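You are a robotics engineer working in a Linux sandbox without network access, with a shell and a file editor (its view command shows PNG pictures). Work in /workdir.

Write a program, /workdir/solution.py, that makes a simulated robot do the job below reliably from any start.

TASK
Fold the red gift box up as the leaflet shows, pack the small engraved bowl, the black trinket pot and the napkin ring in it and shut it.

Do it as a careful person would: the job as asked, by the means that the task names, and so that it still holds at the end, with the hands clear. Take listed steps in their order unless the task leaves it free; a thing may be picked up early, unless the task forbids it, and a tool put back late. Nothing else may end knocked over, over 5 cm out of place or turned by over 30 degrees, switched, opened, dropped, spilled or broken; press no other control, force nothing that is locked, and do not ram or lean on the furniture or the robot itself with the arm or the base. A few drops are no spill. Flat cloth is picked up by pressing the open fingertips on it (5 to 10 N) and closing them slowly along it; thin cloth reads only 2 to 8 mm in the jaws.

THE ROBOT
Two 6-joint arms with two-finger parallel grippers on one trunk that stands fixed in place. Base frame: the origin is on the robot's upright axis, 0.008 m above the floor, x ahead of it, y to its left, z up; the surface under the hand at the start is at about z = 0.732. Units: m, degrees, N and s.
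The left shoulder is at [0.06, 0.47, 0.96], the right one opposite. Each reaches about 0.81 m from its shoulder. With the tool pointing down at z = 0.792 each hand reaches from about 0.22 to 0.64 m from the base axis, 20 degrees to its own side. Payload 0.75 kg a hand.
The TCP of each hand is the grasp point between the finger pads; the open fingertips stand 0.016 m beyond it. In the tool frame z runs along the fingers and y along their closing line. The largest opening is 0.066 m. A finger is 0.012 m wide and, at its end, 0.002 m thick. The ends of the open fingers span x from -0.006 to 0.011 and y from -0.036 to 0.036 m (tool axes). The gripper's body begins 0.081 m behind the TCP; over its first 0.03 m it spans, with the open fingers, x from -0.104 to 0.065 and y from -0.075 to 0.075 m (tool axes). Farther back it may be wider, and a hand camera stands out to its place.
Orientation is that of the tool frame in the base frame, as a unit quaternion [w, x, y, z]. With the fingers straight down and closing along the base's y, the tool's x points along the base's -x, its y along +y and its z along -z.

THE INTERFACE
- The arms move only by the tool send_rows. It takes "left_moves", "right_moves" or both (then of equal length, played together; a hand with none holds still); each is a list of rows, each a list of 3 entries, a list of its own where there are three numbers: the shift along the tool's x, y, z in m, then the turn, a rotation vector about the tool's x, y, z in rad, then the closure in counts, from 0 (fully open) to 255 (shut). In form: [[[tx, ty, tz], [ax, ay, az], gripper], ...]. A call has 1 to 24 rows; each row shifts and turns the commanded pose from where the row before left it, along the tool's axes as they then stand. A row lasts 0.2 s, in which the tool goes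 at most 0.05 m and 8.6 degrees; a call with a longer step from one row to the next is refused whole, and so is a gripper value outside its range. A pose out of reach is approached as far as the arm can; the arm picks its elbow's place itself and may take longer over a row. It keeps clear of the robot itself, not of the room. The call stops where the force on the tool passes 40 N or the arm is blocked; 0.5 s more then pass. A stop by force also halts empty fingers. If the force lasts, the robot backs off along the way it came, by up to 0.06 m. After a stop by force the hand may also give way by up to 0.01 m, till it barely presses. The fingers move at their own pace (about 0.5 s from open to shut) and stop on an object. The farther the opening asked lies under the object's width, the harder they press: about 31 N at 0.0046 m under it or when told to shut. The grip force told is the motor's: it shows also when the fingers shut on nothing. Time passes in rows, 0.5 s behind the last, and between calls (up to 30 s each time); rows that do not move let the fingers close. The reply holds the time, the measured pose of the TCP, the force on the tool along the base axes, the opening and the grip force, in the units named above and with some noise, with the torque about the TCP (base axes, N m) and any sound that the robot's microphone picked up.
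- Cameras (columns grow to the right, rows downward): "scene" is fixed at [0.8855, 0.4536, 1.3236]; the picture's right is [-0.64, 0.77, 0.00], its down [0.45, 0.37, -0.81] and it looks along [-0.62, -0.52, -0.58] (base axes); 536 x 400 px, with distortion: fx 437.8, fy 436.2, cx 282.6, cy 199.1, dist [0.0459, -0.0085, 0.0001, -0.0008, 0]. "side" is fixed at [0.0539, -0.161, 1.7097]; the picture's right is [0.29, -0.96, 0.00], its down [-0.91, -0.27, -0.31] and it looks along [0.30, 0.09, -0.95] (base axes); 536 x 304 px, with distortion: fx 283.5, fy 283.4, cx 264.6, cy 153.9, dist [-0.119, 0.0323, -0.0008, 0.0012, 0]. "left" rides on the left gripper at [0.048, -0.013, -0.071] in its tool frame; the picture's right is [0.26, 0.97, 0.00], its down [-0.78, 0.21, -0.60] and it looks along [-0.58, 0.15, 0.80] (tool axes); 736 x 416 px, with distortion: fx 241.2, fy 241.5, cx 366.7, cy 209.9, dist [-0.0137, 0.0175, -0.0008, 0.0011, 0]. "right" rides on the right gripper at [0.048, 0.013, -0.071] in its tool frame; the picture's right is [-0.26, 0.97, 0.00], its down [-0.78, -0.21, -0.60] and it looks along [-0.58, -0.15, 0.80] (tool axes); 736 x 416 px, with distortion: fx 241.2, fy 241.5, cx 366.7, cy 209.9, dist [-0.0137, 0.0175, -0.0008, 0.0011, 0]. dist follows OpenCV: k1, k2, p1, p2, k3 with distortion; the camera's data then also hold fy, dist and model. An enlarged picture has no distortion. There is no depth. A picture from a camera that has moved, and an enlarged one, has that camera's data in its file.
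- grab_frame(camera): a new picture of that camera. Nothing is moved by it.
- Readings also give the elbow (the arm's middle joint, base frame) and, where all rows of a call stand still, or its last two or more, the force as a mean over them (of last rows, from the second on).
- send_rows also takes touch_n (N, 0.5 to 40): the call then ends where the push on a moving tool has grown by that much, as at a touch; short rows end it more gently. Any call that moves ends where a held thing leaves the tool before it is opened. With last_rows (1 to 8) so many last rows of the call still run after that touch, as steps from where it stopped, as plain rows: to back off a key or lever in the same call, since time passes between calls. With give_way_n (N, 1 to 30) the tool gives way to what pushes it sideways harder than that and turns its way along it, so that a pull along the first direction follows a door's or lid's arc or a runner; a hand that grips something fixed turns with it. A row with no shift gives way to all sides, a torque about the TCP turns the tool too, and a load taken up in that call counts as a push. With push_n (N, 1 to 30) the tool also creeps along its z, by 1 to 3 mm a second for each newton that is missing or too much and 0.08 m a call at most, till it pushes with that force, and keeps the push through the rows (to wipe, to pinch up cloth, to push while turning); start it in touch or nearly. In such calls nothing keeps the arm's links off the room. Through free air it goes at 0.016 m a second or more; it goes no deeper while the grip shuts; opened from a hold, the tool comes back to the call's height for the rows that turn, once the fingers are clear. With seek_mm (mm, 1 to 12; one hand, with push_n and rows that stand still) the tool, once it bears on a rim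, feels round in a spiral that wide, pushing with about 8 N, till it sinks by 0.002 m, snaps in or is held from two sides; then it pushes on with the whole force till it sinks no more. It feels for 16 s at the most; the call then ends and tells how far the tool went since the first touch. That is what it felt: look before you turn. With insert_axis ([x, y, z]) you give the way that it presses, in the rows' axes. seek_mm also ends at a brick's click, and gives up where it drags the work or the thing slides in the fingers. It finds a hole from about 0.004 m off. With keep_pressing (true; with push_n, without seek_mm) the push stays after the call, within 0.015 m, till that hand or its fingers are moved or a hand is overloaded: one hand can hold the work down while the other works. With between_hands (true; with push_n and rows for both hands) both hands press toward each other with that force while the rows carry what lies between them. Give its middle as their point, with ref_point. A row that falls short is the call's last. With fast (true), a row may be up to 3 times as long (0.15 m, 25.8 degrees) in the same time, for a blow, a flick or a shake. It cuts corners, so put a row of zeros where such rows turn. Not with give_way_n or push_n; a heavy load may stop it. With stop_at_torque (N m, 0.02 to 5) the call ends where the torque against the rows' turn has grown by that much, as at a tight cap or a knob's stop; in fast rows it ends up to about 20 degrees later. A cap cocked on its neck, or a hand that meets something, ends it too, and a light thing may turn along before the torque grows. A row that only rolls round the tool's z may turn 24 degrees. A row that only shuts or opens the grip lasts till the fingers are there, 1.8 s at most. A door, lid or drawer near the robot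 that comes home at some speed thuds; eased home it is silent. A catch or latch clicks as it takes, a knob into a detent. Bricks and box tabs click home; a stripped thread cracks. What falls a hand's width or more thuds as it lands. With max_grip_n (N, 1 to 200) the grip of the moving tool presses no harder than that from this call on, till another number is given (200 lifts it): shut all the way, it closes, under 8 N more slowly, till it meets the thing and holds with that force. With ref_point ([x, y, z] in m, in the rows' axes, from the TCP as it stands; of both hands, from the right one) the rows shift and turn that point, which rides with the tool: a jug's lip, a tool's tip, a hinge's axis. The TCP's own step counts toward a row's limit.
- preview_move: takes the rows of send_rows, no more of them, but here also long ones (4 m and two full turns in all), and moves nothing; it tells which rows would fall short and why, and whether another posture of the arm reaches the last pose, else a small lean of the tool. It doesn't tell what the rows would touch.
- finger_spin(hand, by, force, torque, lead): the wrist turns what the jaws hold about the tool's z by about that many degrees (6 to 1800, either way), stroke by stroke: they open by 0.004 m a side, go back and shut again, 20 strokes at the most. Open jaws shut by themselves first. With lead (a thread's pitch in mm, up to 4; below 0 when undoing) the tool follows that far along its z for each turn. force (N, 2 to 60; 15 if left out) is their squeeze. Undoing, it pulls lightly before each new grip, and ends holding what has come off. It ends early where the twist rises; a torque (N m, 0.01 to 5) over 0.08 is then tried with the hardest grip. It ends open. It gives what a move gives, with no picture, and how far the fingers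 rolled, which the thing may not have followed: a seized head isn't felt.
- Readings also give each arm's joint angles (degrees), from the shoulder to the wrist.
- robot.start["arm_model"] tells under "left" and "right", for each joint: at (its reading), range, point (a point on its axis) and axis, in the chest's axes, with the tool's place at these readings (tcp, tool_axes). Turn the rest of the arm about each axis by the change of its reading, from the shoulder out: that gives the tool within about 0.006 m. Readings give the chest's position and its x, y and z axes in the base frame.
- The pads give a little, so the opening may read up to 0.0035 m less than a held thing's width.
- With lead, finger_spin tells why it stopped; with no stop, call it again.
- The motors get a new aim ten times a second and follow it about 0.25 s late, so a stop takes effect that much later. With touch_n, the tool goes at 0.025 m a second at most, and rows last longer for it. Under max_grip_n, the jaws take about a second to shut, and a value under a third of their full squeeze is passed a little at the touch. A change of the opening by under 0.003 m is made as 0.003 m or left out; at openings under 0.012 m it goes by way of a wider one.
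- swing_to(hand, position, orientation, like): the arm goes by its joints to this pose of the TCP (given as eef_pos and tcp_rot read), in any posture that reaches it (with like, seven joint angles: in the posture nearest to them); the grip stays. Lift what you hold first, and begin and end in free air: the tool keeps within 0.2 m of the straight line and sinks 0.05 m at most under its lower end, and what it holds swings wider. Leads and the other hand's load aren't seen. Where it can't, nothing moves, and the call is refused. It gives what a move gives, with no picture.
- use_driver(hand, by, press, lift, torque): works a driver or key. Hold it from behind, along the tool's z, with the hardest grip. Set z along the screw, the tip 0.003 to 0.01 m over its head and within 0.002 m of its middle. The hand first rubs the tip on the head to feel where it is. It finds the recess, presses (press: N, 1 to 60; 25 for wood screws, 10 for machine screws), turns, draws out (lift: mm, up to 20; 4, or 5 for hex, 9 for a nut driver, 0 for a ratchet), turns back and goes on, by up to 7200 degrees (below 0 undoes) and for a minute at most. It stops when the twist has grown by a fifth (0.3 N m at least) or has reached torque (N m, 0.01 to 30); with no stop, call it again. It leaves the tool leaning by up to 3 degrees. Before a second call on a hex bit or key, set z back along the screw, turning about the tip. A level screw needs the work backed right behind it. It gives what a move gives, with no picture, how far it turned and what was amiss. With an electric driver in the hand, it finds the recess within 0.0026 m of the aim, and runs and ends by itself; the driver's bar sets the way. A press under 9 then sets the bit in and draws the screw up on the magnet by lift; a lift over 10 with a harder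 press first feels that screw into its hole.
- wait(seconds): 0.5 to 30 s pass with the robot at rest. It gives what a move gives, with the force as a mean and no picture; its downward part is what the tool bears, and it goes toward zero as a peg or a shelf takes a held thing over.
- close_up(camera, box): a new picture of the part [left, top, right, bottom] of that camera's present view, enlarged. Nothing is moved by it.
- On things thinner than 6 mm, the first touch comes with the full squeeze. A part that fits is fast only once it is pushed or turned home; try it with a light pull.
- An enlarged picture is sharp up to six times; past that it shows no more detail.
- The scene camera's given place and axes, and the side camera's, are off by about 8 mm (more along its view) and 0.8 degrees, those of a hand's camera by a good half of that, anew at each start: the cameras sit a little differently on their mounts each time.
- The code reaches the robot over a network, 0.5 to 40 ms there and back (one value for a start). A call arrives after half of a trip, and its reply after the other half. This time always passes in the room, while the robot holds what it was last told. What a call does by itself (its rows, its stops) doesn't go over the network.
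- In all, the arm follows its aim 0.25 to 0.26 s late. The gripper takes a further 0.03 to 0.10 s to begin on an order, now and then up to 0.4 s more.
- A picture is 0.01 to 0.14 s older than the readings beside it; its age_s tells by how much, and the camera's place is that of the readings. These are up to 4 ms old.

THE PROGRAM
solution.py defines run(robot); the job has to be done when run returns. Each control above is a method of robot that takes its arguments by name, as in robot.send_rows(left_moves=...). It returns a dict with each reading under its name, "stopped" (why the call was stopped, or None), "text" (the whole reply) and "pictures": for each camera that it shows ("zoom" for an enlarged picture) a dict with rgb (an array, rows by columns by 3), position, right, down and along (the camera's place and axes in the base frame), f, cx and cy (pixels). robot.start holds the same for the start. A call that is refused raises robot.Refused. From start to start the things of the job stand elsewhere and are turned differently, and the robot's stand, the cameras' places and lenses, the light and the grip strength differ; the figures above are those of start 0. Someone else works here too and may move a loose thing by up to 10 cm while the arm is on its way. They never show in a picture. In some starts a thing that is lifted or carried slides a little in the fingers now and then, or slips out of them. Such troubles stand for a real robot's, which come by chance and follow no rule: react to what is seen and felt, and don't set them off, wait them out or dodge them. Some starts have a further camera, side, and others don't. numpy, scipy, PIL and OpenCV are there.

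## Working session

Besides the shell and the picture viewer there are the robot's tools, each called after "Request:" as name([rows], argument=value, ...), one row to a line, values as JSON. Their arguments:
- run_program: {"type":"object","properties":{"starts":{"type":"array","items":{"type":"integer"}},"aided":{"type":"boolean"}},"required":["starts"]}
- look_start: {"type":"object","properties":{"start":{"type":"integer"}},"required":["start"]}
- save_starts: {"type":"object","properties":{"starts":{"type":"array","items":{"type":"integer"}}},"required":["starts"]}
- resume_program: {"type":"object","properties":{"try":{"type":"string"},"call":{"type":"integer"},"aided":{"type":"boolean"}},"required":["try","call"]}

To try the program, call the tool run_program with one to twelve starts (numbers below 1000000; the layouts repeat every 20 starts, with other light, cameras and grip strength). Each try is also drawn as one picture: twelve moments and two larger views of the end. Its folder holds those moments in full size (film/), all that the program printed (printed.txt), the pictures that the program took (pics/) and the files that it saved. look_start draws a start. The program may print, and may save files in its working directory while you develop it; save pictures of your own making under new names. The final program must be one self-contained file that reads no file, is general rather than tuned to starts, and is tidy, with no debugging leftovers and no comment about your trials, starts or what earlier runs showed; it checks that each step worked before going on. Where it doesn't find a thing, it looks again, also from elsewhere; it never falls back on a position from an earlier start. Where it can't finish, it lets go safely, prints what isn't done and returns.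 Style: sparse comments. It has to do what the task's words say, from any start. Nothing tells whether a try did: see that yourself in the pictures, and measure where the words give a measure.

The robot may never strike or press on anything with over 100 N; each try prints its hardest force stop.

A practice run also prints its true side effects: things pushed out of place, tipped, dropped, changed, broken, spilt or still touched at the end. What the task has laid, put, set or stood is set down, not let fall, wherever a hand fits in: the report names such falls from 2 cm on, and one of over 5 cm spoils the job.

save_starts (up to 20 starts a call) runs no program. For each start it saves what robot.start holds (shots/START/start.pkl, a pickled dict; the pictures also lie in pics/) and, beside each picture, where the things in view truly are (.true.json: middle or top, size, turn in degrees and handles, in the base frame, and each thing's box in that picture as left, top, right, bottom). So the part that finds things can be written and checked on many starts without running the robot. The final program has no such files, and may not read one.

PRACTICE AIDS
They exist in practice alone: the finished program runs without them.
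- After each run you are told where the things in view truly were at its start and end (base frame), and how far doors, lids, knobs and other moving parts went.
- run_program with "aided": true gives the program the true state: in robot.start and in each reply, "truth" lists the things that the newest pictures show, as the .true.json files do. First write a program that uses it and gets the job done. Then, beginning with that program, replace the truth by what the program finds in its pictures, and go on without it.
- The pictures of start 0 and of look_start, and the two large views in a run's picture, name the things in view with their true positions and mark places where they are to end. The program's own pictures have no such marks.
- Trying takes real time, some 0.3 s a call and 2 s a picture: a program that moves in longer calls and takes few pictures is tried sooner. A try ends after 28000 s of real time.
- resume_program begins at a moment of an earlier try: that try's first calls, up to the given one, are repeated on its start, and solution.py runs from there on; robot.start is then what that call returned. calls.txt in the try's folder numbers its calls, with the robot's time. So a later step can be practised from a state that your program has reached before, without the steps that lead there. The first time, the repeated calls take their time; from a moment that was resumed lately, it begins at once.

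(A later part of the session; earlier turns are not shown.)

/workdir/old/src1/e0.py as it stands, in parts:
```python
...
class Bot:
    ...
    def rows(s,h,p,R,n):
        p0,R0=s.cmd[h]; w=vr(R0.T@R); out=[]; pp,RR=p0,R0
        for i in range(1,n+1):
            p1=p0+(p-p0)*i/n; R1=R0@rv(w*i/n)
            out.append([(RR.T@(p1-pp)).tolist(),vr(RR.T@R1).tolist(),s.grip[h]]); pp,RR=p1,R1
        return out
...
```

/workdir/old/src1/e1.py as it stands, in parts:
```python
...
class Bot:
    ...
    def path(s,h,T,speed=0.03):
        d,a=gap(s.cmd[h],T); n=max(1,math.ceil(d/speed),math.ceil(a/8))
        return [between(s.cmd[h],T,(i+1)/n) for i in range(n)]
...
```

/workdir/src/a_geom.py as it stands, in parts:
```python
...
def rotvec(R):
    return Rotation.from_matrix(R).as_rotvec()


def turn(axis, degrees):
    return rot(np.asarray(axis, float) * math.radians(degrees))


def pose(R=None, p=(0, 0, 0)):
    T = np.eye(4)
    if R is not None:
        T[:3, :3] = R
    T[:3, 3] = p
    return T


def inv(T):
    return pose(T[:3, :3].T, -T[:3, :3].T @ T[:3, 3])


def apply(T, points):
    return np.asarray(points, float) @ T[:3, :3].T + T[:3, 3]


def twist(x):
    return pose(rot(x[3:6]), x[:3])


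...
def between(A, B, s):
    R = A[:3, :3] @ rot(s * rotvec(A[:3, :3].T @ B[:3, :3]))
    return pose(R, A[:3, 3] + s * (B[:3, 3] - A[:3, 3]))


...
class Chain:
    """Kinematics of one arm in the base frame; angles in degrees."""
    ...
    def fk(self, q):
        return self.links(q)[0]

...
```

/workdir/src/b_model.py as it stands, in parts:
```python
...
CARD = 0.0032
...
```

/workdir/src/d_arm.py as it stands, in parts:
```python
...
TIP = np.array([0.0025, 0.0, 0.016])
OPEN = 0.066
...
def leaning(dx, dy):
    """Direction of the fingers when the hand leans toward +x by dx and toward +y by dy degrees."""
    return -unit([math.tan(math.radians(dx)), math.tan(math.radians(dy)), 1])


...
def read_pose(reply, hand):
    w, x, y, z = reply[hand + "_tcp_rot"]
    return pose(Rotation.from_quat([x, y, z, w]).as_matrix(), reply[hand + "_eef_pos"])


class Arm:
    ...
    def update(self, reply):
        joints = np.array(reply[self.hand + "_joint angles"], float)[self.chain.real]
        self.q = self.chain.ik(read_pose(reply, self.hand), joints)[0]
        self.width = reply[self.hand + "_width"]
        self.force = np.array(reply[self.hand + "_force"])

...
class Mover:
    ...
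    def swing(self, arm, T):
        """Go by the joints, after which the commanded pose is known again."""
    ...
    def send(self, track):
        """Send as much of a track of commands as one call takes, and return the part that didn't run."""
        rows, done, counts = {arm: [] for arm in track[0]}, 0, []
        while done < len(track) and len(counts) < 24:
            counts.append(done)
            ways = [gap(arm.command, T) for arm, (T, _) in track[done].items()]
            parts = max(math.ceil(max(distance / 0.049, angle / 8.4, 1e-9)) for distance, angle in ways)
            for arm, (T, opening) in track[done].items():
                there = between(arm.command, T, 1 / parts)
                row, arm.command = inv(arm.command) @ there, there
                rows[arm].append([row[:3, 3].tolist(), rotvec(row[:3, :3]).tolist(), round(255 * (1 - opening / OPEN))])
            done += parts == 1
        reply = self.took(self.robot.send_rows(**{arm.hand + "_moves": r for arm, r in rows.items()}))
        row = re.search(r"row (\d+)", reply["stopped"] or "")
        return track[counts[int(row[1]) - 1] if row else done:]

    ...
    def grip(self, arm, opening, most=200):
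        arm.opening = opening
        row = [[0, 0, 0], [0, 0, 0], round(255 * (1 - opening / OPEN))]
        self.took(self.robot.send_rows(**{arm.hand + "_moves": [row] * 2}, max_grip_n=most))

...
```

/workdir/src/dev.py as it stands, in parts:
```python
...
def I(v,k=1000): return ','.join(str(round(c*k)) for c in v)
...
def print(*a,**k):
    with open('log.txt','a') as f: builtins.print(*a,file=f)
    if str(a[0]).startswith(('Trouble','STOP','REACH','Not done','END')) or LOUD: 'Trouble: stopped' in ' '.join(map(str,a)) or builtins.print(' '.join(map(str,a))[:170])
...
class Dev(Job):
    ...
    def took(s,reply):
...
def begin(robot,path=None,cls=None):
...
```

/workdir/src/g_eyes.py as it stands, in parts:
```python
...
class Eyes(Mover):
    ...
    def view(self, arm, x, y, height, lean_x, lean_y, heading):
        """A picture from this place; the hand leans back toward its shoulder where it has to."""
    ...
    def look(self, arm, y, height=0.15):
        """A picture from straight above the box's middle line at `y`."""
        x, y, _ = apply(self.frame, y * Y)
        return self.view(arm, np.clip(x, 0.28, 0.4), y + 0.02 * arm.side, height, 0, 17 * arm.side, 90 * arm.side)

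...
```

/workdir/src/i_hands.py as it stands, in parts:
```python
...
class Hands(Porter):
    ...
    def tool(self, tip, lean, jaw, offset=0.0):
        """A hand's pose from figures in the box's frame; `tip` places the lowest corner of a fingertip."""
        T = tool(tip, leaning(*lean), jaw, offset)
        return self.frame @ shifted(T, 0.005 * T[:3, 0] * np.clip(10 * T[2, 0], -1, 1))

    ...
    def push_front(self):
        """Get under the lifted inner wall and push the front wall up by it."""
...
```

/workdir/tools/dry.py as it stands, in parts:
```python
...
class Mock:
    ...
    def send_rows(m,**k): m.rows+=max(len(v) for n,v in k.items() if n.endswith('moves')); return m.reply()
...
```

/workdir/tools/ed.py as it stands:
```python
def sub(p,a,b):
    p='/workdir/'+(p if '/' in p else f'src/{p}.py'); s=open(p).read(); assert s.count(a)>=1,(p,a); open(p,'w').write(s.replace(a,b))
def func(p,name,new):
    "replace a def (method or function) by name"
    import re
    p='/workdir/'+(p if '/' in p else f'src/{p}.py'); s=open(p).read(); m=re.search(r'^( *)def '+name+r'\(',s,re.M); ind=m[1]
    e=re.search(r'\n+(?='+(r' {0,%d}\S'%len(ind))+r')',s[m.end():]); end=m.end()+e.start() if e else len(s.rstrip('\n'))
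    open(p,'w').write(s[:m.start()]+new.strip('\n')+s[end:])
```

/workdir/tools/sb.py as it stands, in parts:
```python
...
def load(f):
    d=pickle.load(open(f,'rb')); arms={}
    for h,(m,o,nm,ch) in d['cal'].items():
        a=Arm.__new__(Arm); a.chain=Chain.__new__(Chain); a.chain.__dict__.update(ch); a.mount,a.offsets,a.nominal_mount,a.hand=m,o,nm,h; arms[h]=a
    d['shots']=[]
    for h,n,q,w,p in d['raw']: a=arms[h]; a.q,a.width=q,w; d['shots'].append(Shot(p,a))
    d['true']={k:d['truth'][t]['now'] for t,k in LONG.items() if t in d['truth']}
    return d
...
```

View /tmp/a.png

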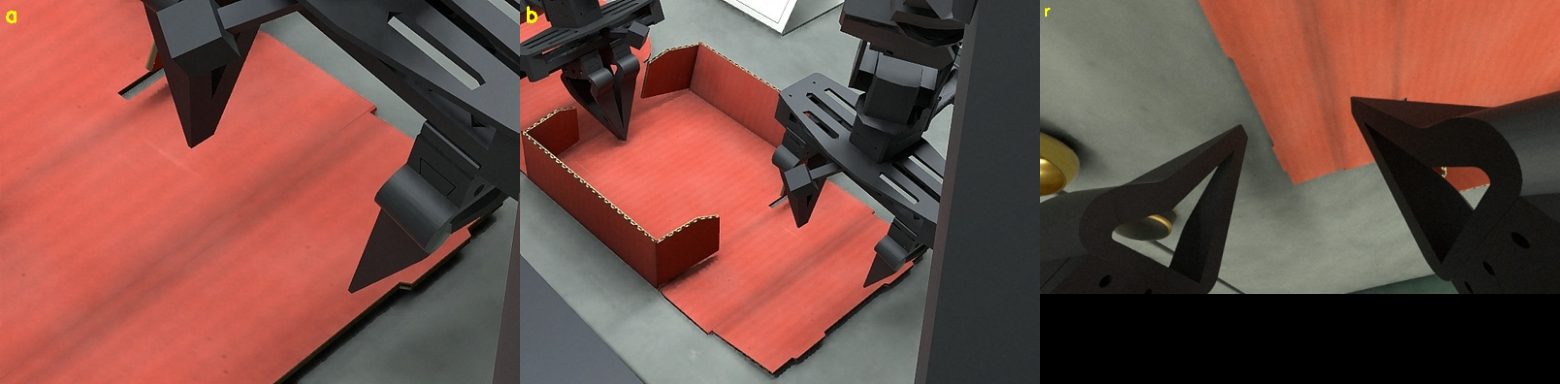

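```bash
cd /workdir; cat src/g_eyes.py; cat tools/sb.py
```

```text
from f_find import *  # BUILD-DROP


def lattice(xs, ys, zs, step=10):
    axes = [np.linspace(a, b, 2 + int((b - a) / step)) for a, b in (xs, ys, zs)]
    return np.stack(np.meshgrid(*axes), -1).reshape(-1, 3) / 1000


HAND_BODY = np.vstack([lattice((-28, 28), (-77, 77), (-98, -66), 20), lattice((38, 65), (-23, 23), (-90, -62), 20),
                       lattice((-110, -60), (-23, 23), (-135, -85), 20)])
FINGER_BODY = np.vstack([lattice((-2.5 - 0.34 * d, 7.5 + 0.2 * d), (0, 2 + 0.445 * d), (16 - back, 16 - back))
                         for back in range(0, 81, 6) for d in [min(back, 45)]])
NOMINAL_TABLE = 0.74

# Views of the table: fingertip x, y and height, lean toward x and y, and the way that the camera looks.
WIDE_VIEWS = {"left": [(0.27, 0.38, 0.23, 0, 0, 0), (0.27, 0.22, 0.23, 22, 0, 0), (0.29, 0.1, 0.23, 0, 8, 0),
                       (0.33, 0.12, 0.19, 0, 15, 90), (0.34, 0.38, 0.2, 0, 0, -80)],
              "right": [(0.28, -0.28, 0.23, 10, 0, 0), (0.42, -0.25, 0.23, 0, 0, 0), (0.36, -0.06, 0.23, 0, -10, 0),
                        (0.33, 0.02, 0.17, 0, -25, -90), (0.27, -0.02, 0.21, 15, -20, 20),
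                        (0.33, -0.08, 0.2, 0, -5, 90)]}


def hand_points(T, opening):
    finger = FINGER_BODY + opening / 2 * Y
    return apply(T, np.vstack([HAND_BODY, finger, finger * [1, -1, 1]]))


class Eyes(Mover):
    """Free moves and what is known of the room. `frame` and `angles` say where the box lies and how it is folded."""

    def __init__(self, robot):
        super().__init__(robot)
        self.frame = pose(None, NOMINAL_TABLE * Z)
        self.angles = dict.fromkeys(FOLDS, 0.0)
        self.doubts = {}

    @property
    def table(self):
        return self.frame[2, 3] - CARD / 2

    @property
    def tallest(self):
        return carried(panel_poses(np.eye(4), self.angles))[:, 2].max()

    def route(self, arm, T, opening=None, clear=0.09, speed=0.045):
        """Steps that rise to `clear` above the table, cross over, and come down on T."""
        def raised(P):
            return shifted(P, Z * max(0.0, self.table + clear - lowest(P, max(arm.opening, opening or 0))))

        a, b = raised(arm.goal), raised(T)
        first, last = arm.joints(a)[0], arm.posture(b)
        if last is None:
            raise Failed(f"the {arm.hand} arm can't reach {np.round(T[:3, 3], 3)}")
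        count = math.ceil(max(gap(a, b)[0] / 0.04, np.abs(last - first).max() / 6, 1))
        steps = [Step(a, speed=0.03, force=np.zeros(3))]
        for s in np.arange(1, count + 1) / count:
            R = arm.chain.fk(first + s * (last - first) + arm.offsets)[:3, :3]
            wrist = (1 - s) * apply(a, -WRIST * Z) + s * apply(b, -WRIST * Z)
            steps.append(Step(raised(pose(R, wrist + WRIST * R[:, 2])), opening, speed=speed))
        return steps + [Step(T, speed=0.02), Step()]

    def travel(self, arm, T, opening=None, clear=0.09):
        self.go(arm, *self.route(arm, T, opening, clear))

    def park(self, arm):
        home = tool([0.3, 0.36 * arm.side, self.table + 0.22], -Z, -arm.side * X)
        if gap(arm.goal, home)[0] > 0.02:
            self.travel(arm, home, clear=max(0.15, arm.side * (self.tallest + 0.03)))
        if arm.adrift:
            self.swing(arm, home)

    def view(self, arm, x, y, height, lean_x, lean_y, heading):
        """A picture from this place; the hand leans back toward its shoulder where it has to."""
        tip = np.array([x, y, self.table + height])
        T = tool(tip, leaning(lean_x, lean_y), turn(Z, heading) @ Y)
        hinge = unit(np.cross(Z, arm.shoulder - tip))
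        T = next((P for lean in range(0, 60, 3) if arm.stretch(P := about(tip, hinge, lean) @ T) < REACH), T)
        self.go(arm, *self.route(arm, T, OPEN, min(height - 0.015, 0.14)), Step())
        if arm.adrift:
            self.swing(arm, T)
        return self.shot(arm)

    def views(self, plan):
        shots = []
        for hand, places in plan.items():
            self.park(self.other(self.arms[hand]))
            shots += [self.view(self.arms[hand], *place) for place in places]
        return shots

    def survey(self):
        """Find the blank, the leaflet and the table's edge, and calibrate the arms roughly on the blank."""
        for arm in self.arms.values():
            self.swing(arm, tool([0.3, 0.33 * arm.side, NOMINAL_TABLE + 0.23], -Z, Y - arm.side * X))
        shots = self.views(WIDE_VIEWS)
        for arm in self.arms.values():
            arm.seen_mount = fit_fingers([shot for shot in shots if shot.arm is arm])
            arm.mount = arm.nominal_mount @ twist(arm.seen_mount[0])
        frame, filled = find_box(shots, NOMINAL_TABLE, self.angles)
        frame, errors = calibrate(shots, frame)
        if filled < 0.25 or np.median(errors) > 1:
            for arm in self.arms.values():
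                arm.offsets = np.zeros(6)
            raise Failed("the flat box wasn't found")
        self.frame = frame
        self.edge = find_line(shots, np.arange(0.17, 0.36, 0.002), np.arange(-0.7, 0.7, 0.002), self.table, 0.7, 15)
        self.leaflet = find_line(shots, np.arange(0.42, 0.8, 0.002), np.arange(-0.2, 0.6, 0.002), self.table,
                                 2 * LEAFLET_HALF, 35)
        return True

    def refine(self):
        """Calibrate closely, around the blank at the place of work."""
        x, y, _ = self.frame[:3, 3]
        plan = {hand: [(min(x - 0.03, 0.36), y + arm.side * out, height, -lean / 2, arm.side * lean, arm.side * heading)
                       for heading, lean, out, height in ((-90, 18, 0.16, 0.19), (-30, 13, 0.06, 0.19), (20, 13, 0.1, 0.15),
                                                          (90, 15, 0.02, 0.15), (90, 28, 0.1, 0.11), (70, 0, 0.12, 0.12))]
                for hand, arm in self.arms.items()}
        self.frame, errors = calibrate(self.views(plan), self.frame)
        return np.median(errors) < 1

    def leaflet_gap(self, points):
        x, y, z = apply(inv(self.leaflet), points).T
        return np.maximum(z * math.tan(math.radians(LEAFLET_LEAN)) - x, np.abs(y) - LEAFLET_HALF).min()

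    def room(self, points):
        """How far these points keep from the leaflet and the robot's plate."""
        return min(self.leaflet_gap(points), (points - PLATE).max(1).min())

    def look(self, arm, y, height=0.15):
        """A picture from straight above the box's middle line at `y`."""
        x, y, _ = apply(self.frame, y * Y)
        return self.view(arm, np.clip(x, 0.28, 0.4), y + 0.02 * arm.side, height, 0, 17 * arm.side, 90 * arm.side)

    def see(self, shots, *folded):
        """Update the box's place from these pictures, and measure the flaps that were just folded."""
        lid = {name: self.doubts.get(name, 0.01) for name in ("back", "lid")}
        frame, angles, _ = track(shots, self.frame, self.angles, lid, (30, 20, 12, 7, 4), ~riding_on(folded))
        for name in folded:
            angles = (search_wall if name == "front" else search_flap)(shots, frame, angles, name)
            self.doubts[name] = 3
        frame, angles, found = track(shots, frame, angles, self.doubts, (6, 4, 3, 2))
        if found < 0.4:
            raise Lost("the box isn't where it was")
        self.frame, self.angles = frame, angles

    def search(self):
        """Find the box anew, wherever it has got to."""
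        shots = self.views({hand: places[:3] for hand, places in WIDE_VIEWS.items()})
        self.frame, _ = find_box(shots, self.frame[2, 3], self.angles, bearing(self.frame[:3, 0]) + np.arange(-42, 43, 3))
        if "back" in self.doubts:
            self.angles = search_wall(shots, self.frame, self.angles, "back")
        self.see(shots)
"benchmark of Eyes.see on saved see*.pkl"
import sys,glob,pickle,time; sys.path.insert(0,'/workdir/src')
from dev import *
import g_eyes; g_eyes.track=track
import builtins; print=builtins.print
def load(f):
    d=pickle.load(open(f,'rb')); arms={}
    for h,(m,o,nm,ch) in d['cal'].items():
        a=Arm.__new__(Arm); a.chain=Chain.__new__(Chain); a.chain.__dict__.update(ch); a.mount,a.offsets,a.nominal_mount,a.hand=m,o,nm,h; arms[h]=a
    d['shots']=[]
    for h,n,q,w,p in d['raw']: a=arms[h]; a.q,a.width=q,w; d['shots'].append(Shot(p,a))
    d['true']={k:d['truth'][t]['now'] for t,k in LONG.items() if t in d['truth']}
    return d
@functools.cache
def gauge(run):
    fs=sorted(glob.glob(run+'/see*.pkl')); d=pickle.load(open(fs[0],'rb')); out=[]
    for f in fs[1:]:
        e=pickle.load(open(f,'rb'))
        if 'front' in e['folded']: break
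        out.append((e['frame'],trueframe(d['truth']))); d=e
    return np.median([(a-b)[:3,3] for a,b in out[-5:]],0),np.median([bearing(a[:3,0])-bearing(b[:3,0]) for a,b in out[-5:]])
def ref(f,d):
    p,y=gauge(f.rsplit('/',1)[0]); T=trueframe(d['truth']); T=pose(turn(Z,y)@T[:3,:3],T[:3,3]+p); T[2,3]=d['frame'][2,3]; return T
def eyes(f,d,noise=(.003,-.004,0,0,0,.015)):
    s=Job.__new__(Job); s.frame=ref(f,d)@twist(np.array(noise)); s.angles=dict(d['angles']); s.doubts=dict(d['doubts']); return s
if __name__=='__main__':
    for f in sorted(glob.glob(f'runs/{sys.argv[1]}*/see*.pkl')):
        d=load(f)
        if not any(sys.argv[2] in k and ('ear' in k)==('ear' in sys.argv[2]) for k in d['folded']): continue
        s=eyes(f,d); t=time.time()
        if 'front' in d['folded']: s.angles.update({k:v for k,v in d['true'].items() if k not in('front','top','inner')})
        try: s.see(d['shots'],*d['folded'])
        except Failed: pass
        ks=('front','top','inner') if 'front' in d['folded'] else d['folded']; E=inv(ref(f,d))@s.frame
        bad=max(abs(s.angles[k]-d['true'][k]) for k in ks)>float(sys.argv[3]) or np.abs(E[:2,3]).max()>.003
        print(f"\n{f[14:17]}/{f[-7:-4]} {s.found:.2f} e{I(E[:2,3])} "+' '.join(f"{s.angles[k]:.0f}/{d['true'][k]:.0f}" for k in ks)+f' {time.time()-t:.0f}s' if bad else '.',end='',flush=True)
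```

```bash
cd /workdir; ls runs/124_start726/pics | tail -n 8; python3 - <<'EOF'
import json,glob,re
fs=sorted(glob.glob('runs/124_start726/pics/*.json'),key=lambda f:int(f.split('/')[-1].split('_')[0]))
print(len(fs)); print(open(fs[-1]).read()[:500])
EOF
```

```text
961_right.json
961_right.png
978_right.json
978_right.png
981_right.json
981_right.png
998_right.json
998_right.png
253
{"position": [0.271, -0.1892, 0.9824], "right": [-0.333, 0.9411, 0.0586], "down": [0.7369, 0.221, 0.6388], "along": [0.5882, 0.2558, -0.7671], "f": 241.2, "cx": 366.7, "cy": 209.9, "fy": 241.5, "dist": [-0.0137, 0.0175, -0.0008, 0.0011, 0], "model": "radial", "age_s": 0.028}
```

```bash
cd /workdir; cat > tools/drift.py <<'EOF'
"how far the hand stands from the look pose it was sent to"
import sys; sys.path.insert(0,'/workdir/tools')
from sb import *
def errs(f):
    d=pickle.load(open(f,'rb')); out=[]
    F=d['frame']; tb=F[2,3]-CARD/2
    for i,(h,n,q,w,p) in enumerate(d['raw']):
        m,o,nm,ch=d['cal'][h]; c=Chain.__new__(Chain); c.__dict__.update(ch); P=c.fk(q+o); side=1 if h=='left' else -1
        best=None
        for y in (-0.1,0.13,0.07,-0.07,0.1,0.15,0.17,0.25,0.3,0.32,-0.06,-0.01):
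            for hh in (.15,.17):
                if hh==.17 and not('front' in d['folded']) or hh==.15 and 'front' in d['folded']: continue
                if len(d['raw'])==2 and y not in(-0.1,0.13): continue
                x,yy,_=apply(F,y*Y); T=tool([np.clip(x,.28,.4),yy+.02*side,tb+hh],leaning(0,17*side),turn(Z,90*side)@Y)
                e=apply(P,TIP)-apply(T,TIP); r=np.degrees(rotvec(P[:3,:3]@T[:3,:3].T))
                if best is None or np.linalg.norm(e)<np.linalg.norm(best[0]): best=(e,r)
        if np.linalg.norm(best[1])<20: out.append((h[0],best))
    return out
if __name__=='__main__':
  for run in sys.argv[1:]:
    for R in sorted(glob.glob(f'runs/{run}*')):
        print(R)
        for f in sorted(glob.glob(R+'/see*.pkl'),key=lambda f:int(f.split('see')[-1][:-4])):
            e=errs(f)
            if e: print(f.split('see')[-1][:-4],*[f'{h}[{I(a)}|{I(b,1)}]' for h,(a,b) in e],end='; ')
        print()
EOF
python3 tools/drift.py 124_start726 124_start727; rm -f log.txt
```

```text
runs/124_start726
095 r[-1,-3,0|0,0,0] l[-2,-2,0|0,0,0]; 105 r[1,-2,1|0,0,0] l[-2,0,0|0,0,0]; 137 r[0,-1,1|0,0,0] l[0,0,0|0,0,0]; 142 l[0,0,0|0,0,0]; 158 l[-1,-1,-2|0,0,0]; 165 l[-2,0,0|0,0,0]; 170 r[2,0,3|0,0,0] l[-1,-2,0|0,0,0]; 178 r[1,0,2|0,0,0] l[-3,1,0|0,0,0]; 183 l[0,0,-1|0,0,0]; 201 l[0,1,1|0,0,0]; 208 l[-1,0,2|0,0,0]; 213 r[0,-1,2|0,0,0] l[0,-1,1|0,0,0]; 221 r[0,-2,2|0,0,0] l[0,0,2|0,-1,0]; 225 l[-2,2,-2|0,0,0]; 235 l[0,1,0|0,-1,0]; 240 r[2,0,2|0,0,0] l[-1,0,0|0,-1,0]; 244 r[1,-3,0|0,0,0]; 254 r[3,-1,2|0,0,0]; 259 r[3,-1,1|0,0,0]; 263 r[-1,-2,1|0,0,0] l[0,1,1|0,0,0]; 271 r[0,-3,1|0,0,0] l[-2,-1,1|0,-1,0]; 277 r[0,-2,2|0,0,0]; 293 r[1,-1,2|0,0,0]; 302 r[1,-4,2|0,0,0]; 311 r[1,-4,3|0,0,0]; 320 r[2,-5,3|0,0,0]; 329 r[1,-6,3|0,0,0]; 338 r[2,-7,4|0,0,0]; 353 r[1,-5,5|0,0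,0]; 365 r[2,-8,3|0,0,-1]; 369 r[2,-8,5|0,0,-1] l[-4,3,1|1,0,0]; 377 r[3,-7,5|0,0,-1] l[-4,5,0|1,0,0]; 383 r[2,-8,4|0,0,-1]; 392 r[1,-9,4|0,0,-1]; 401 r[1,-11,5|-1,0,-1]; 410 r[1,-11,6|-1,0,-1]; 419 r[2,-13,7|0,0,-1]; 428 r[2,-14,8|0,0,-1]; 437 r[1,-15,8|0,0,-1]; 446 r[2,-17,9|0,1,-1]; 458 r[2,-18,7|0,1,-2]; 462 r[3,-17,9|0,0,-2] l[-5,6,6|1,0,1]; 470 r[3,-17,10|0,0,-1] l[-5,6,5|1,0,0]; 478 r[3,-17,10|0,0,-1] l[-6,4,4|1,0,0]; 486 r[3,-17,10|0,0,-1] l[-3,7,4|1,0,0]; 492 r[1,-18,8|-1,1,-1]; 510 r[2,-18,10|0,0,-1]; 529 r[2,-18,10|-1,1,-2]; 538 r[1,-20,9|-1,0,-1]; 547 r[1,-21,10|-1,0,-1]; 556 r[1,-23,12|-1,0,-2]; 565 r[0,-24,11|-1,1,-2]; 585 r[0,-23,10|-1,1,-2]; 609 r[0,-23,11|-1,0,-2]; 613 r[0,-23,12|-1,1,-2] l[-5,6,8|1,0,1]; 619 r[0,-23,13|-1,1,-2]; 639 r[2,-23,11|-1,0,-2]; 659 r[1,-24,10|-1,1,-2]; 679 r[1,-23,13|-1,1,-2]; 700 r[0,-23,12|-1,1,-2]; 720 r[0,-22,13|-1,1,-2]; 740 r[1,-24,12|-1,1,-2]; 760 r[0,-23,12|-1,0,-2]; 784 r[0,-26,10|-1,1,-2]; 788 r[2,-24,10|-1,0,-2] l[-10,7,6|1,0,1]; 796 r[0,-25,10|-1,1,-2] l[-8,6,4|1,0,1]; 804 r[0,-25,10|-1,1,-2] l[-9,5,4|1,0,1]; 812 r[-1,-25,10|-1,1,-2] l[-9,7,1|1,0,1]; 818 r[2,-22,11|-1,1,-2]; 838 r[1,-26,11|-1,0,-2]; 857 r[2,-24,13|0,0,-2]; 876 r[1,-24,12|0,0,-2]; 895 r[1,-25,11|-1,0,-2]; 914 r[0,-25,11|0,0,-2]; 933 r[1,-24,11|0,0,-2]; 952 r[1,-25,12|0,0,-2]; 975 r[0,-27,8|-1,0,-2]; 979 r[1,-26,9|-1,0,-2] l[-19,5,7|0,0,1]; 987 r[0,-27,9|-1,0,-2] l[-20,7,2|1,0,1]; 995 r[1,-27,9|-1,0,-2] l[-19,4,4|0,0,1]; 1003 r[0,-27,8|-1,0,-2] l[-17,5,7|0,0,1]; 1022 r[1,-25,10|-1,0,-2]; 1026 r[1,-26,9|-1,1,-2] l[-17,5,6|0,0,2]; 1034 r[1,-26,9|-1,1,-2] l[-19,5,6|0,0,1]; 1042 r[1,-26,9|-1,1,-2] l[-19,6,3|0,0,1]; 1050 r[0,-26,8|-1,1,-2] l[-18,6,5|0,0,1]; 1069 r[1,-24,10|-1,0,-2]; 1073 r[0,-25,10|-1,0,-2] l[-17,7,4|0,0,1]; 1081 r[-1,-26,10|-1,0,-2] l[-18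,4,3|0,0,1]; 1089 r[-1,-26,10|-1,0,-2] l[-17,6,1|0,0,1]; 1097 r[0,-27,9|-1,0,-2] l[-17,6,2|1,0,1]; 1105 r[-1,-27,9|-1,0,-2] l[-15,5,5|0,0,1]; 1111 r[1,-25,9|-1,1,-2]; 1131 r[-1,-28,8|-1,1,-2]; 1150 r[0,-25,11|-1,1,-2]; 1169 r[1,-26,9|-1,1,-2]; 1188 r[1,-24,9|-1,1,-2]; 1207 r[3,-25,11|0,0,-2]; 1226 r[1,-26,8|-1,1,-2]; 1245 r[3,-23,11|0,0,-2]; 
runs/124_start727
118 r[0,0,0|0,0,0] l[0,1,-2|0,0,0]; 129 r[2,0,0|0,0,0] l[1,0,-2|0,0,0]; 139 r[1,0,1|0,0,0] l[0,1,-2|0,0,0]; 171 r[1,0,0|0,0,0] l[-2,1,-2|0,0,0]; 176 l[0,0,-1|0,0,0]; 192 l[-1,0,-2|0,0,0]; 199 l[0,-1,-2|0,0,0]; 204 r[2,0,-3|0,0,0] l[0,-1,-2|0,0,0]; 212 r[2,1,0|0,0,0] l[0,0,-1|0,0,0]; 220 r[2,-1,0|0,0,0] l[0,0,-1|0,0,0]; 228 r[2,-1,0|0,0,0] l[1,0,0|0,0,0]; 233 l[-1,0,0|0,0,0]; 251 l[0,0,1|0,0,0]; 258 l[1,0,-1|0,0,0]; 263 r[1,1,0|0,0,0] l[1,0,-2|0,0,0]; 271 r[1,1,0|0,0,0] l[1,0,0|0,0,0]; 275 l[0,0,-1|0,0,0]; 285 l[-1,0,0|0,0,0]; 290 r[3,-1,-1|0,0,0] l[0,0,-2|0,0,0]; 294 r[1,-2,-2|0,0,0]; 304 r[2,0,0|0,0,0]; 309 r[2,1,-1|0,0,0]; 313 r[3,0,0|0,0,0] l[1,1,-1|0,0,0]; 321 r[1,0,-1|0,0,0] l[1,-2,-1|0,0,0]; 327 r[1,0,0|0,0,0]; 344 r[0,1,-1|0,0,0]; 353 r[1,1,-1|0,0,0]; 366 r[2,1,0|0,0,0]; 379 r[1,3,1|0,0,0]; 415 r[3,1,1|0,0,0]; 
```

```bash
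cd /workdir; python3 tools/drift.py 113_start51 112_start50 | awk '{n=split($0,a,";"); if(n>3) print a[n-6] ";" a[n-5] ";" a[n-4] ";" a[n-3] ";" a[n-2] ";" a[n-1]; else print}'; rm -f log.txt
```

```text
runs/113_start514
 528 r[2,-3,3|0,-1,0] l[-1,2,-1|0,0,0]; 536 r[-2,-4,1|0,0,0] l[2,3,4|0,0,0]; 583 r[-4,35,4|0,0,0] r[-3,85,0|0,0,0]; 614 r[-2,37,4|0,-1,0] r[-1,87,1|0,0,0]; 633 r[-2,36,3|0,-1,0] r[-3,83,-3|0,0,0]; 652 r[-3,36,4|0,-1,0] r[-1,84,2|0,0,0]
runs/113_start515
 582 r[2,0,1|0,0,0] l[-1,2,-2|1,0,0]; 629 r[2,39,0|0,0,0] r[0,88,-2|0,0,0]; 659 r[2,39,3|0,0,0] r[1,89,0|0,0,0]; 670 r[1,40,0|0,0,0] r[1,89,0|0,0,0]; 703 r[1,39,1|0,0,0] r[1,89,0|0,0,0]; 724 r[2,39,2|0,0,0] r[1,88,0|0,0,0]
runs/113_start516
 544 l[-1,2,-2|0,0,0]; 549 r[-1,2,0|0,0,0] l[-1,0,-1|0,0,0]; 596 r[0,40,1|0,0,0] r[1,91,1|0,0,0]; 626 r[0,41,0|0,0,0] r[1,90,2|0,0,0]; 645 r[0,42,1|0,0,0] r[0,92,1|0,0,0]; 664 r[-1,43,2|0,0,0] r[0,91,3|0,0,0]
runs/113_start517
 565 r[-1,1,1|0,0,0] l[-4,0,-3|0,0,0]; 573 r[0,0,1|0,0,0] l[-4,1,-2|0,0,0]; 620 r[1,41,3|0,0,0] r[2,89,1|0,0,0]; 651 r[-1,38,1|0,0,0] r[0,89,1|0,0,0]; 668 r[0,37,1|0,0,0] r[1,88,0|0,0,0]; 687 r[0,39,0|0,0,0] r[0,89,-3|0,0,0]
runs/113_start518
 525 r[1,2,5|0,0,0] l[1,4,-2|0,0,0]; 533 r[-3,0,2|0,1,0] l[0,3,-1|0,0,0]; 580 r[2,42,5|0,0,0] r[6,92,5|0,0,0]; 611 r[2,41,3|0,0,-1] r[4,91,3|0,1,0]; 630 r[1,41,3|0,1,0] r[4,91,4|0,0,0]; 651 r[2,42,3|0,1,0] r[4,92,3|0,0,0]
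runs/113_start519
 518 l[0,0,-5|0,0,0]; 523 r[1,-2,-4|0,0,0] l[0,2,-5|0,0,0]; 570 r[1,39,-2|0,0,0] r[1,89,-3|0,0,0]; 600 r[1,39,-3|0,0,0] r[1,90,-3|0,0,0]; 619 r[1,40,-1|0,0,0] r[3,89,-2|0,0,0]; 637 r[2,40,-2|0,0,0] r[3,90,0|0,0,0]
runs/112_start501
 525 l[-2,2,-1|0,0,0]; 530 r[-1,1,-2|0,0,0] l[-3,3,-1|0,0,0]; 577 r[-1,43,-1|0,0,0] r[-1,93,1|0,0,0]; 608 r[-1,41,0|0,0,0] r[-1,92,1|0,0,0]; 625 r[-1,43,1|0,0,0] r[0,93,2|0,0,0]; 644 r[0,41,0|0,0,0] r[0,91,1|0,0,0]
runs/112_start508
 530 r[-1,-1,-1|0,0,0] l[-2,1,-1|0,0,0]; 538 r[-1,-1,-2|0,0,0] l[0,-1,-1|0,0,0]; 585 r[0,40,1|0,0,0] r[1,89,2|0,0,0]; 617 r[2,38,1|0,0,0] r[3,88,0|0,0,0]; 636 r[1,39,1|0,0,0] r[1,88,0|0,0,0]; 654 r[1,38,0|0,0,0] r[1,87,-1|0,0,0]
```

```bash
cd /workdir; cat > src/x.py <<'EOF'
from dev import *  # BUILD-DROP
def run(robot):
    s=begin(robot); a=s.right
    home=tool([0.3,-0.33,0.97],-Z,X)
    def send(rows): s.took(robot.send_rows(right_moves=[[list(map(float,t)),list(map(float,r)),0] for t,r in rows]))
    O=np.zeros(3)
    def wig():
        send([(O,[0,0,.1]),(O,[0,.1,0]),([.02,.02,-.02],O),(O,O),(O,O),([-.02,-.02,.02],O),(O,[0,-.1,0]),(O,[0,0,-.1]),(O,O),(O,O)])
        return read_pose(s.reply,'right')
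    def test(tag,rows,n=10):
        s.swing(a,home); p=wig()
        for _ in range(n): send(rows)
        E=inv(p)@wig(); builtins.print(tag,np.round(E[:3,3]*1000,1),np.round(rotvec(E[:3,:3])*1000,1))
    test('zero',[(O,O)]*3,1)
    test('t .00114',[(.00114*Y,O)]*23+[(-.02622*Y,O)])
    test('t .0014',[(.0014*Y,O)]*23+[(-.0322*Y,O)])
    test('t .0001',[(.0001*Y,O)]*20+[(-.002*Y,O)])
    test('r .0034',[(O,.0034*Z)]*23+[(O,-.0782*Z)])
    test('r .00304',[(O,.00304*Z)]*23+[(O,-.06992*Z)],20)
    test('r .0004',[(O,.0004*Z)]*20+[(O,-.008*Z)])
EOF
./bb
```

```text
(no output)
```

Request:
run_program(starts=[726], aided=true)

```text
start 726: the program ran to its end; ended at 403 s after 92 calls; force stops 0; side effects: none; picture: runs/129_start726/film.png
truly, at the start (base frame, m): red gift box middle [0.381, 0.123, 0.739], turned -1.0 degrees; small engraved bowl middle [0.375, -0.149, 0.75], turned -117.0 degrees; red gift box inside top [0.381, 0.125, 0.741], turned -1.0 degrees; black trinket pot middle [0.471, -0.169, 0.749], turned 127.0 degrees; napkin ring middle [0.579, -0.065, 0.75], turned -116.0 degrees; red gift box left side middle [0.257, 0.125, 0.739], turned to 0.0 degrees (shut 90.0, open 0.0); red gift box front wall middle [0.379, 0.01, 0.739], turned to -0.0 degrees (shut 90.0, open 0.0); red gift box back wall middle [0.382, 0.237, 0.739], turned to -0.0 degrees (shut 90.0, open 0.0); red gift box left front ear middle [0.256, 0.012, 0.739], turned to -0.0 degrees (shut 90.0, open 0.0); red gift box left back ear middle [0.259, 0.237, 0.739], turned to 0.0 degrees (shut 90.0, open 0.0); red gift box wall top middle [0.379, -0.02, 0.739], turned to -0.0 degrees (shut 90.0, open 0.0); red gift box inner wall middle [0.379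, -0.049, 0.739], turned to -0.0 degrees (shut 90.0, open 0.0); red gift box right side middle [0.504, 0.122, 0.739], turned to 0.0 degrees (shut 90.0, open 0.0); red gift box right front ear middle [0.502, 0.01, 0.739], turned to -0.0 degrees (shut 90.0, open 0.0); red gift box right back ear middle [0.505, 0.235, 0.739], turned to 0.0 degrees (shut 90.0, open 0.0); red gift box lid middle [0.383, 0.345, 0.739], turned to 0.0 degrees (shut 90.0, open 0.0)
truly, at the end (base frame, m): red gift box middle [0.381, 0.123, 0.739], turned -1.0 degrees; small engraved bowl middle [0.375, -0.149, 0.75], turned -117.0 degrees; red gift box inside top [0.381, 0.125, 0.741], turned -1.0 degrees; black trinket pot middle [0.471, -0.169, 0.749], turned 127.0 degrees; napkin ring middle [0.579, -0.065, 0.75], turned -116.0 degrees; red gift box left side middle [0.257, 0.125, 0.739], turned to 0.0 degrees (shut 90.0, open 0.0); red gift box front wall middle [0.379, 0.01, 0.739], turned to -0.0 degrees (shut 90.0, open 0.0); red gift box back wall middle [0.382, 0.237, 0.739], turned to -0.0 degrees (shut 90.0, open 0.0); red gift box left front ear middle [0.256, 0.012, 0.739], turned to -0.0 degrees (shut 90.0, open 0.0); red gift box left back ear middle [0.259, 0.237, 0.739], turned to 0.0 degrees (shut 90.0, open 0.0); red gift box wall top middle [0.379, -0.02, 0.739], turned to -0.0 degrees (shut 90.0, open 0.0); red gift box right side middle [0.504, 0.122, 0.739], turned to 0.0 degrees (shut 90.0, open 0.0); red gift box inner wall middle [0.379, -0.049, 0.739], turned to -0.0 degrees (shut 90.0, open 0.0); red gift box right front ear middle [0.502, 0.01, 0.739], turned to -0.0 degrees (shut 90.0, open 0.0); red gift box right back ear middle [0.505, 0.235, 0.739], turned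 to 0.0 degrees (shut 90.0, open 0.0); red gift box lid middle [0.383, 0.345, 0.739], turned to 0.0 degrees (shut 90.0, open 0.0)
truly, parts that move: red gift box left side turns from 90 (shut) to 0 (open) degrees: 0 at the start, 0 to 0 on the way, 0 at the end; red gift box front wall turns from 90 (shut) to 0 (open) degrees: -0 at the start, -0 to -0 on the way, -0 at the end; red gift box back wall turns from 90 (shut) to 0 (open) degrees: -0 at the start, -0 to -0 on the way, -0 at the end; red gift box left front ear turns from 90 (shut) to 0 (open) degrees: -0 at the start, -0 to -0 on the way, -0 at the end; red gift box left back ear turns from 90 (shut) to 0 (open) degrees: 0 at the start, 0 to 0 on the way, 0 at the end; red gift box wall top turns from 90 (shut) to 0 (open) degrees: -0 at the start, -0 to -0 on the way, -0 at the end; red gift box inner wall turns from 90 (shut) to 0 (open) degrees: -0 at the start, -0 to -0 on the way, -0 at the end; red gift box right side turns from 90 (shut) to 0 (open) degrees: 0 at the start, 0 to 0 on the way, 0 at the end
zero [-0.9 -0.6 -0.2] [ 4.3 -1.4  5.7]
t .00114 [ 0.6 -8.9 -0.9] [ 1.4 -1.4  8.5]
t .0014 [-0.4 -2.  -0.5] [ 5.7 -0.  -1.4]
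t .0001 [-0.2  0.7  0.1] [-2.8  0.   4.2]
r .0034 [-0.4 -1.2  1.9] [  5.6  -3.  -25.5]
r .00304 [ 0.7  2.2 -1.5] [  1.3   4.1 -28.3]
r .0004 [0.1 0.  1.2] [-1.4 -1.5 -8.5]
```

```bash
cd /workdir; grep -n -A4 -E "^def (twist|rotvec|between|gap)\b" src/a_geom.py
PYTHONPATH=tools python3 - <<'EOF'
from ed import *
sub('d_arm','''                there = between(arm.command, T, 1 / parts)
                row, arm.command = inv(arm.command) @ there, there
                rows[arm].append([row[:3, 3].tolist(), rotvec(row[:3, :3]).tolist(), round(255 * (1 - opening / OPEN))])
''','''                rows[arm].append(arm.row_to(between(arm.command, T, 1 / parts), opening))
''')
sub('d_arm','''    @property
    def felt(self):''','''    def row_to(self, T, opening):
        """The row that takes the command to T, in the controller's steps of 0.1 mm and 0.01 degrees so that it can't drift."""
        way = inv(self.command) @ T
        shift, spin = np.round(way[:3, 3], 4), np.radians(np.round(np.degrees(rotvec(way[:3, :3])), 2))
        self.command = self.command @ twist(np.r_[shift, spin])
        return [shift.tolist(), spin.tolist(), round(255 * (1 - opening / OPEN))]

    @property
    def felt(self):''')
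sub('d_arm','''        row = [[0, 0, 0], [0, 0, 0], round(255 * (1 - opening / OPEN))]
        self.took(self.robot.send_rows(**{arm.hand + "_moves": [row] * 2}, max_grip_n=most))''','''        self.took(self.robot.send_rows(**{arm.hand + "_moves": [arm.row_to(arm.command, opening)] * 2}, max_grip_n=most))''')
EOF
cat > src/x.py <<'EOF'
from dev import *  # BUILD-DROP
def run(robot):
    s=begin(robot); a=s.right
    s.frame=pose(turn(Z,3),[.385,-.01,.80])
    s.swing(s.left,tool([0.3,0.33,0.97],-Z,-X)); s.swing(a,tool([0.3,-0.33,0.97],-Z,X))
    for i in range(14):
        s.look(a,-0.1,0.12)
        E=a.pose@inv(a.goal); builtins.print(I((a.pose-a.goal)[:3,3]),I(rotvec(E[:3,:3])),end='; ')
        s.view(a,.325,-.15,.1,0,-5,35); s.push_front()
EOF
sed -i 's/^def run(robot):$/Dev.shot=lambda s,a:None\ndef run(robot):/' src/x.py; ./bb
```

```text
28:def rotvec(R):
29-    return Rotation.from_matrix(R).as_rotvec()
30-
31-
32-def turn(axis, degrees):
--
52:def twist(x):
53-    return pose(rot(x[3:6]), x[:3])
54-
55-
56-def about(point, axis, degrees):
--
70:def between(A, B, s):
71-    R = A[:3, :3] @ rot(s * rotvec(A[:3, :3].T @ B[:3, :3]))
72-    return pose(R, A[:3, 3] + s * (B[:3, 3] - A[:3, 3]))
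73-
74-
75:def gap(A, B):
76-    """Distance (m) and angle (degrees) between two poses."""
77-    return (np.linalg.norm(A[:3, 3] - B[:3, 3]),
78-            math.degrees(np.linalg.norm(rotvec(A[:3, :3].T @ B[:3, :3]))))
79-
```

Request:
run_program(starts=[726], aided=true)

```text
start 726: the program ran to its end; ended at 427 s after 86 calls; force stops 0; side effects: none; picture: runs/130_start726/film.png
truly, at the start (base frame, m): red gift box middle [0.381, 0.123, 0.739], turned -1.0 degrees; small engraved bowl middle [0.375, -0.149, 0.75], turned -117.0 degrees; red gift box inside top [0.381, 0.125, 0.741], turned -1.0 degrees; black trinket pot middle [0.471, -0.169, 0.749], turned 127.0 degrees; napkin ring middle [0.579, -0.065, 0.75], turned -116.0 degrees; red gift box left side middle [0.257, 0.125, 0.739], turned to 0.0 degrees (shut 90.0, open 0.0); red gift box front wall middle [0.379, 0.01, 0.739], turned to -0.0 degrees (shut 90.0, open 0.0); red gift box back wall middle [0.382, 0.237, 0.739], turned to -0.0 degrees (shut 90.0, open 0.0); red gift box left front ear middle [0.256, 0.012, 0.739], turned to -0.0 degrees (shut 90.0, open 0.0); red gift box left back ear middle [0.259, 0.237, 0.739], turned to 0.0 degrees (shut 90.0, open 0.0); red gift box wall top middle [0.379, -0.02, 0.739], turned to -0.0 degrees (shut 90.0, open 0.0); red gift box inner wall middle [0.379, -0.049, 0.739], turned to -0.0 degrees (shut 90.0, open 0.0); red gift box right side middle [0.504, 0.122, 0.739], turned to 0.0 degrees (shut 90.0, open 0.0); red gift box right front ear middle [0.502, 0.01, 0.739], turned to -0.0 degrees (shut 90.0, open 0.0); red gift box right back ear middle [0.505, 0.235, 0.739], turned to 0.0 degrees (shut 90.0,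 open 0.0); red gift box lid middle [0.383, 0.345, 0.739], turned to 0.0 degrees (shut 90.0, open 0.0)
truly, at the end (base frame, m): red gift box middle [0.381, 0.123, 0.739], turned -1.0 degrees; small engraved bowl middle [0.375, -0.149, 0.75], turned -117.0 degrees; red gift box inside top [0.381, 0.125, 0.741], turned -1.0 degrees; black trinket pot middle [0.471, -0.169, 0.749], turned 127.0 degrees; napkin ring middle [0.579, -0.065, 0.75], turned -116.0 degrees; red gift box inner wall middle [0.379, -0.049, 0.739], turned to -0.0 degrees (shut 90.0, open 0.0); red gift box wall top middle [0.379, -0.02, 0.739], turned to -0.0 degrees (shut 90.0, open 0.0); red gift box front wall middle [0.379, 0.01, 0.739], turned to -0.0 degrees (shut 90.0, open 0.0); red gift box left lid wing middle [0.271, 0.349, 0.739], turned to 0.0 degrees (shut 90.0, open 0.0); red gift box lid middle [0.383, 0.345, 0.739], turned to 0.0 degrees (shut 90.0, open 0.0); red gift box left back ear middle [0.259, 0.237, 0.739], turned to 0.0 degrees (shut 90.0, open 0.0); red gift box right front ear middle [0.502, 0.01, 0.739], turned to -0.0 degrees (shut 90.0, open 0.0); red gift box back wall middle [0.382, 0.237, 0.739], turned to -0.0 degrees (shut 90.0, open 0.0); red gift box lid flap middle [0.384, 0.448, 0.739], turned to 0.0 degrees (shut 90.0, open 0.0); red gift box left front ear middle [0.256, 0.012, 0.739], turned to -0.0 degrees (shut 90.0, open 0.0); red gift box right lid wing middle [0.496, 0.347, 0.739], turned to 0.0 degrees (shut 90.0, open 0.0)
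truly, parts that move: red gift box left side turns from 90 (shut) to 0 (open) degrees: 0 at the start, 0 to 0 on the way, 0 at the end; red gift box front wall turns from 90 (shut) to 0 (open) degrees: -0 at the start, -0 to -0 on the way, -0 at the end; red gift box back wall turns from 90 (shut) to 0 (open) degrees: -0 at the start, -0 to -0 on the way, -0 at the end; red gift box left front ear turns from 90 (shut) to 0 (open) degrees: -0 at the start, -0 to -0 on the way, -0 at the end; red gift box left back ear turns from 90 (shut) to 0 (open) degrees: 0 at the start, 0 to 0 on the way, 0 at the end; red gift box wall top turns from 90 (shut) to 0 (open) degrees: -0 at the start, -0 to -0 on the way, -0 at the end; red gift box inner wall turns from 90 (shut) to 0 (open) degrees: -0 at the start, -0 to -0 on the way, -0 at the end; red gift box right side turns from 90 (shut) to 0 (open) degrees: 0 at the start, 0 to 0 on the way, 0 at the end
0,0,-1 -4,-3,-2; -1,-1,0 -6,1,2; -1,-1,-1 -3,4,2; -1,-1,-1 -3,-1,-2; -1,-1,-1 -1,-3,0; 0,-1,-1 -4,1,-4; 0,-1,0 -4,0,1; -1,0,-1 -3,1,2; -1,-1,-1 -3,1,2; -2,-1,-1 -2,0,1; -1,-1,-1 -1,3,0; -1,-1,0 -6,4,2; -1,-1,-1 -3,2,-1; 0,-2,-1 -4,3,-4;
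```

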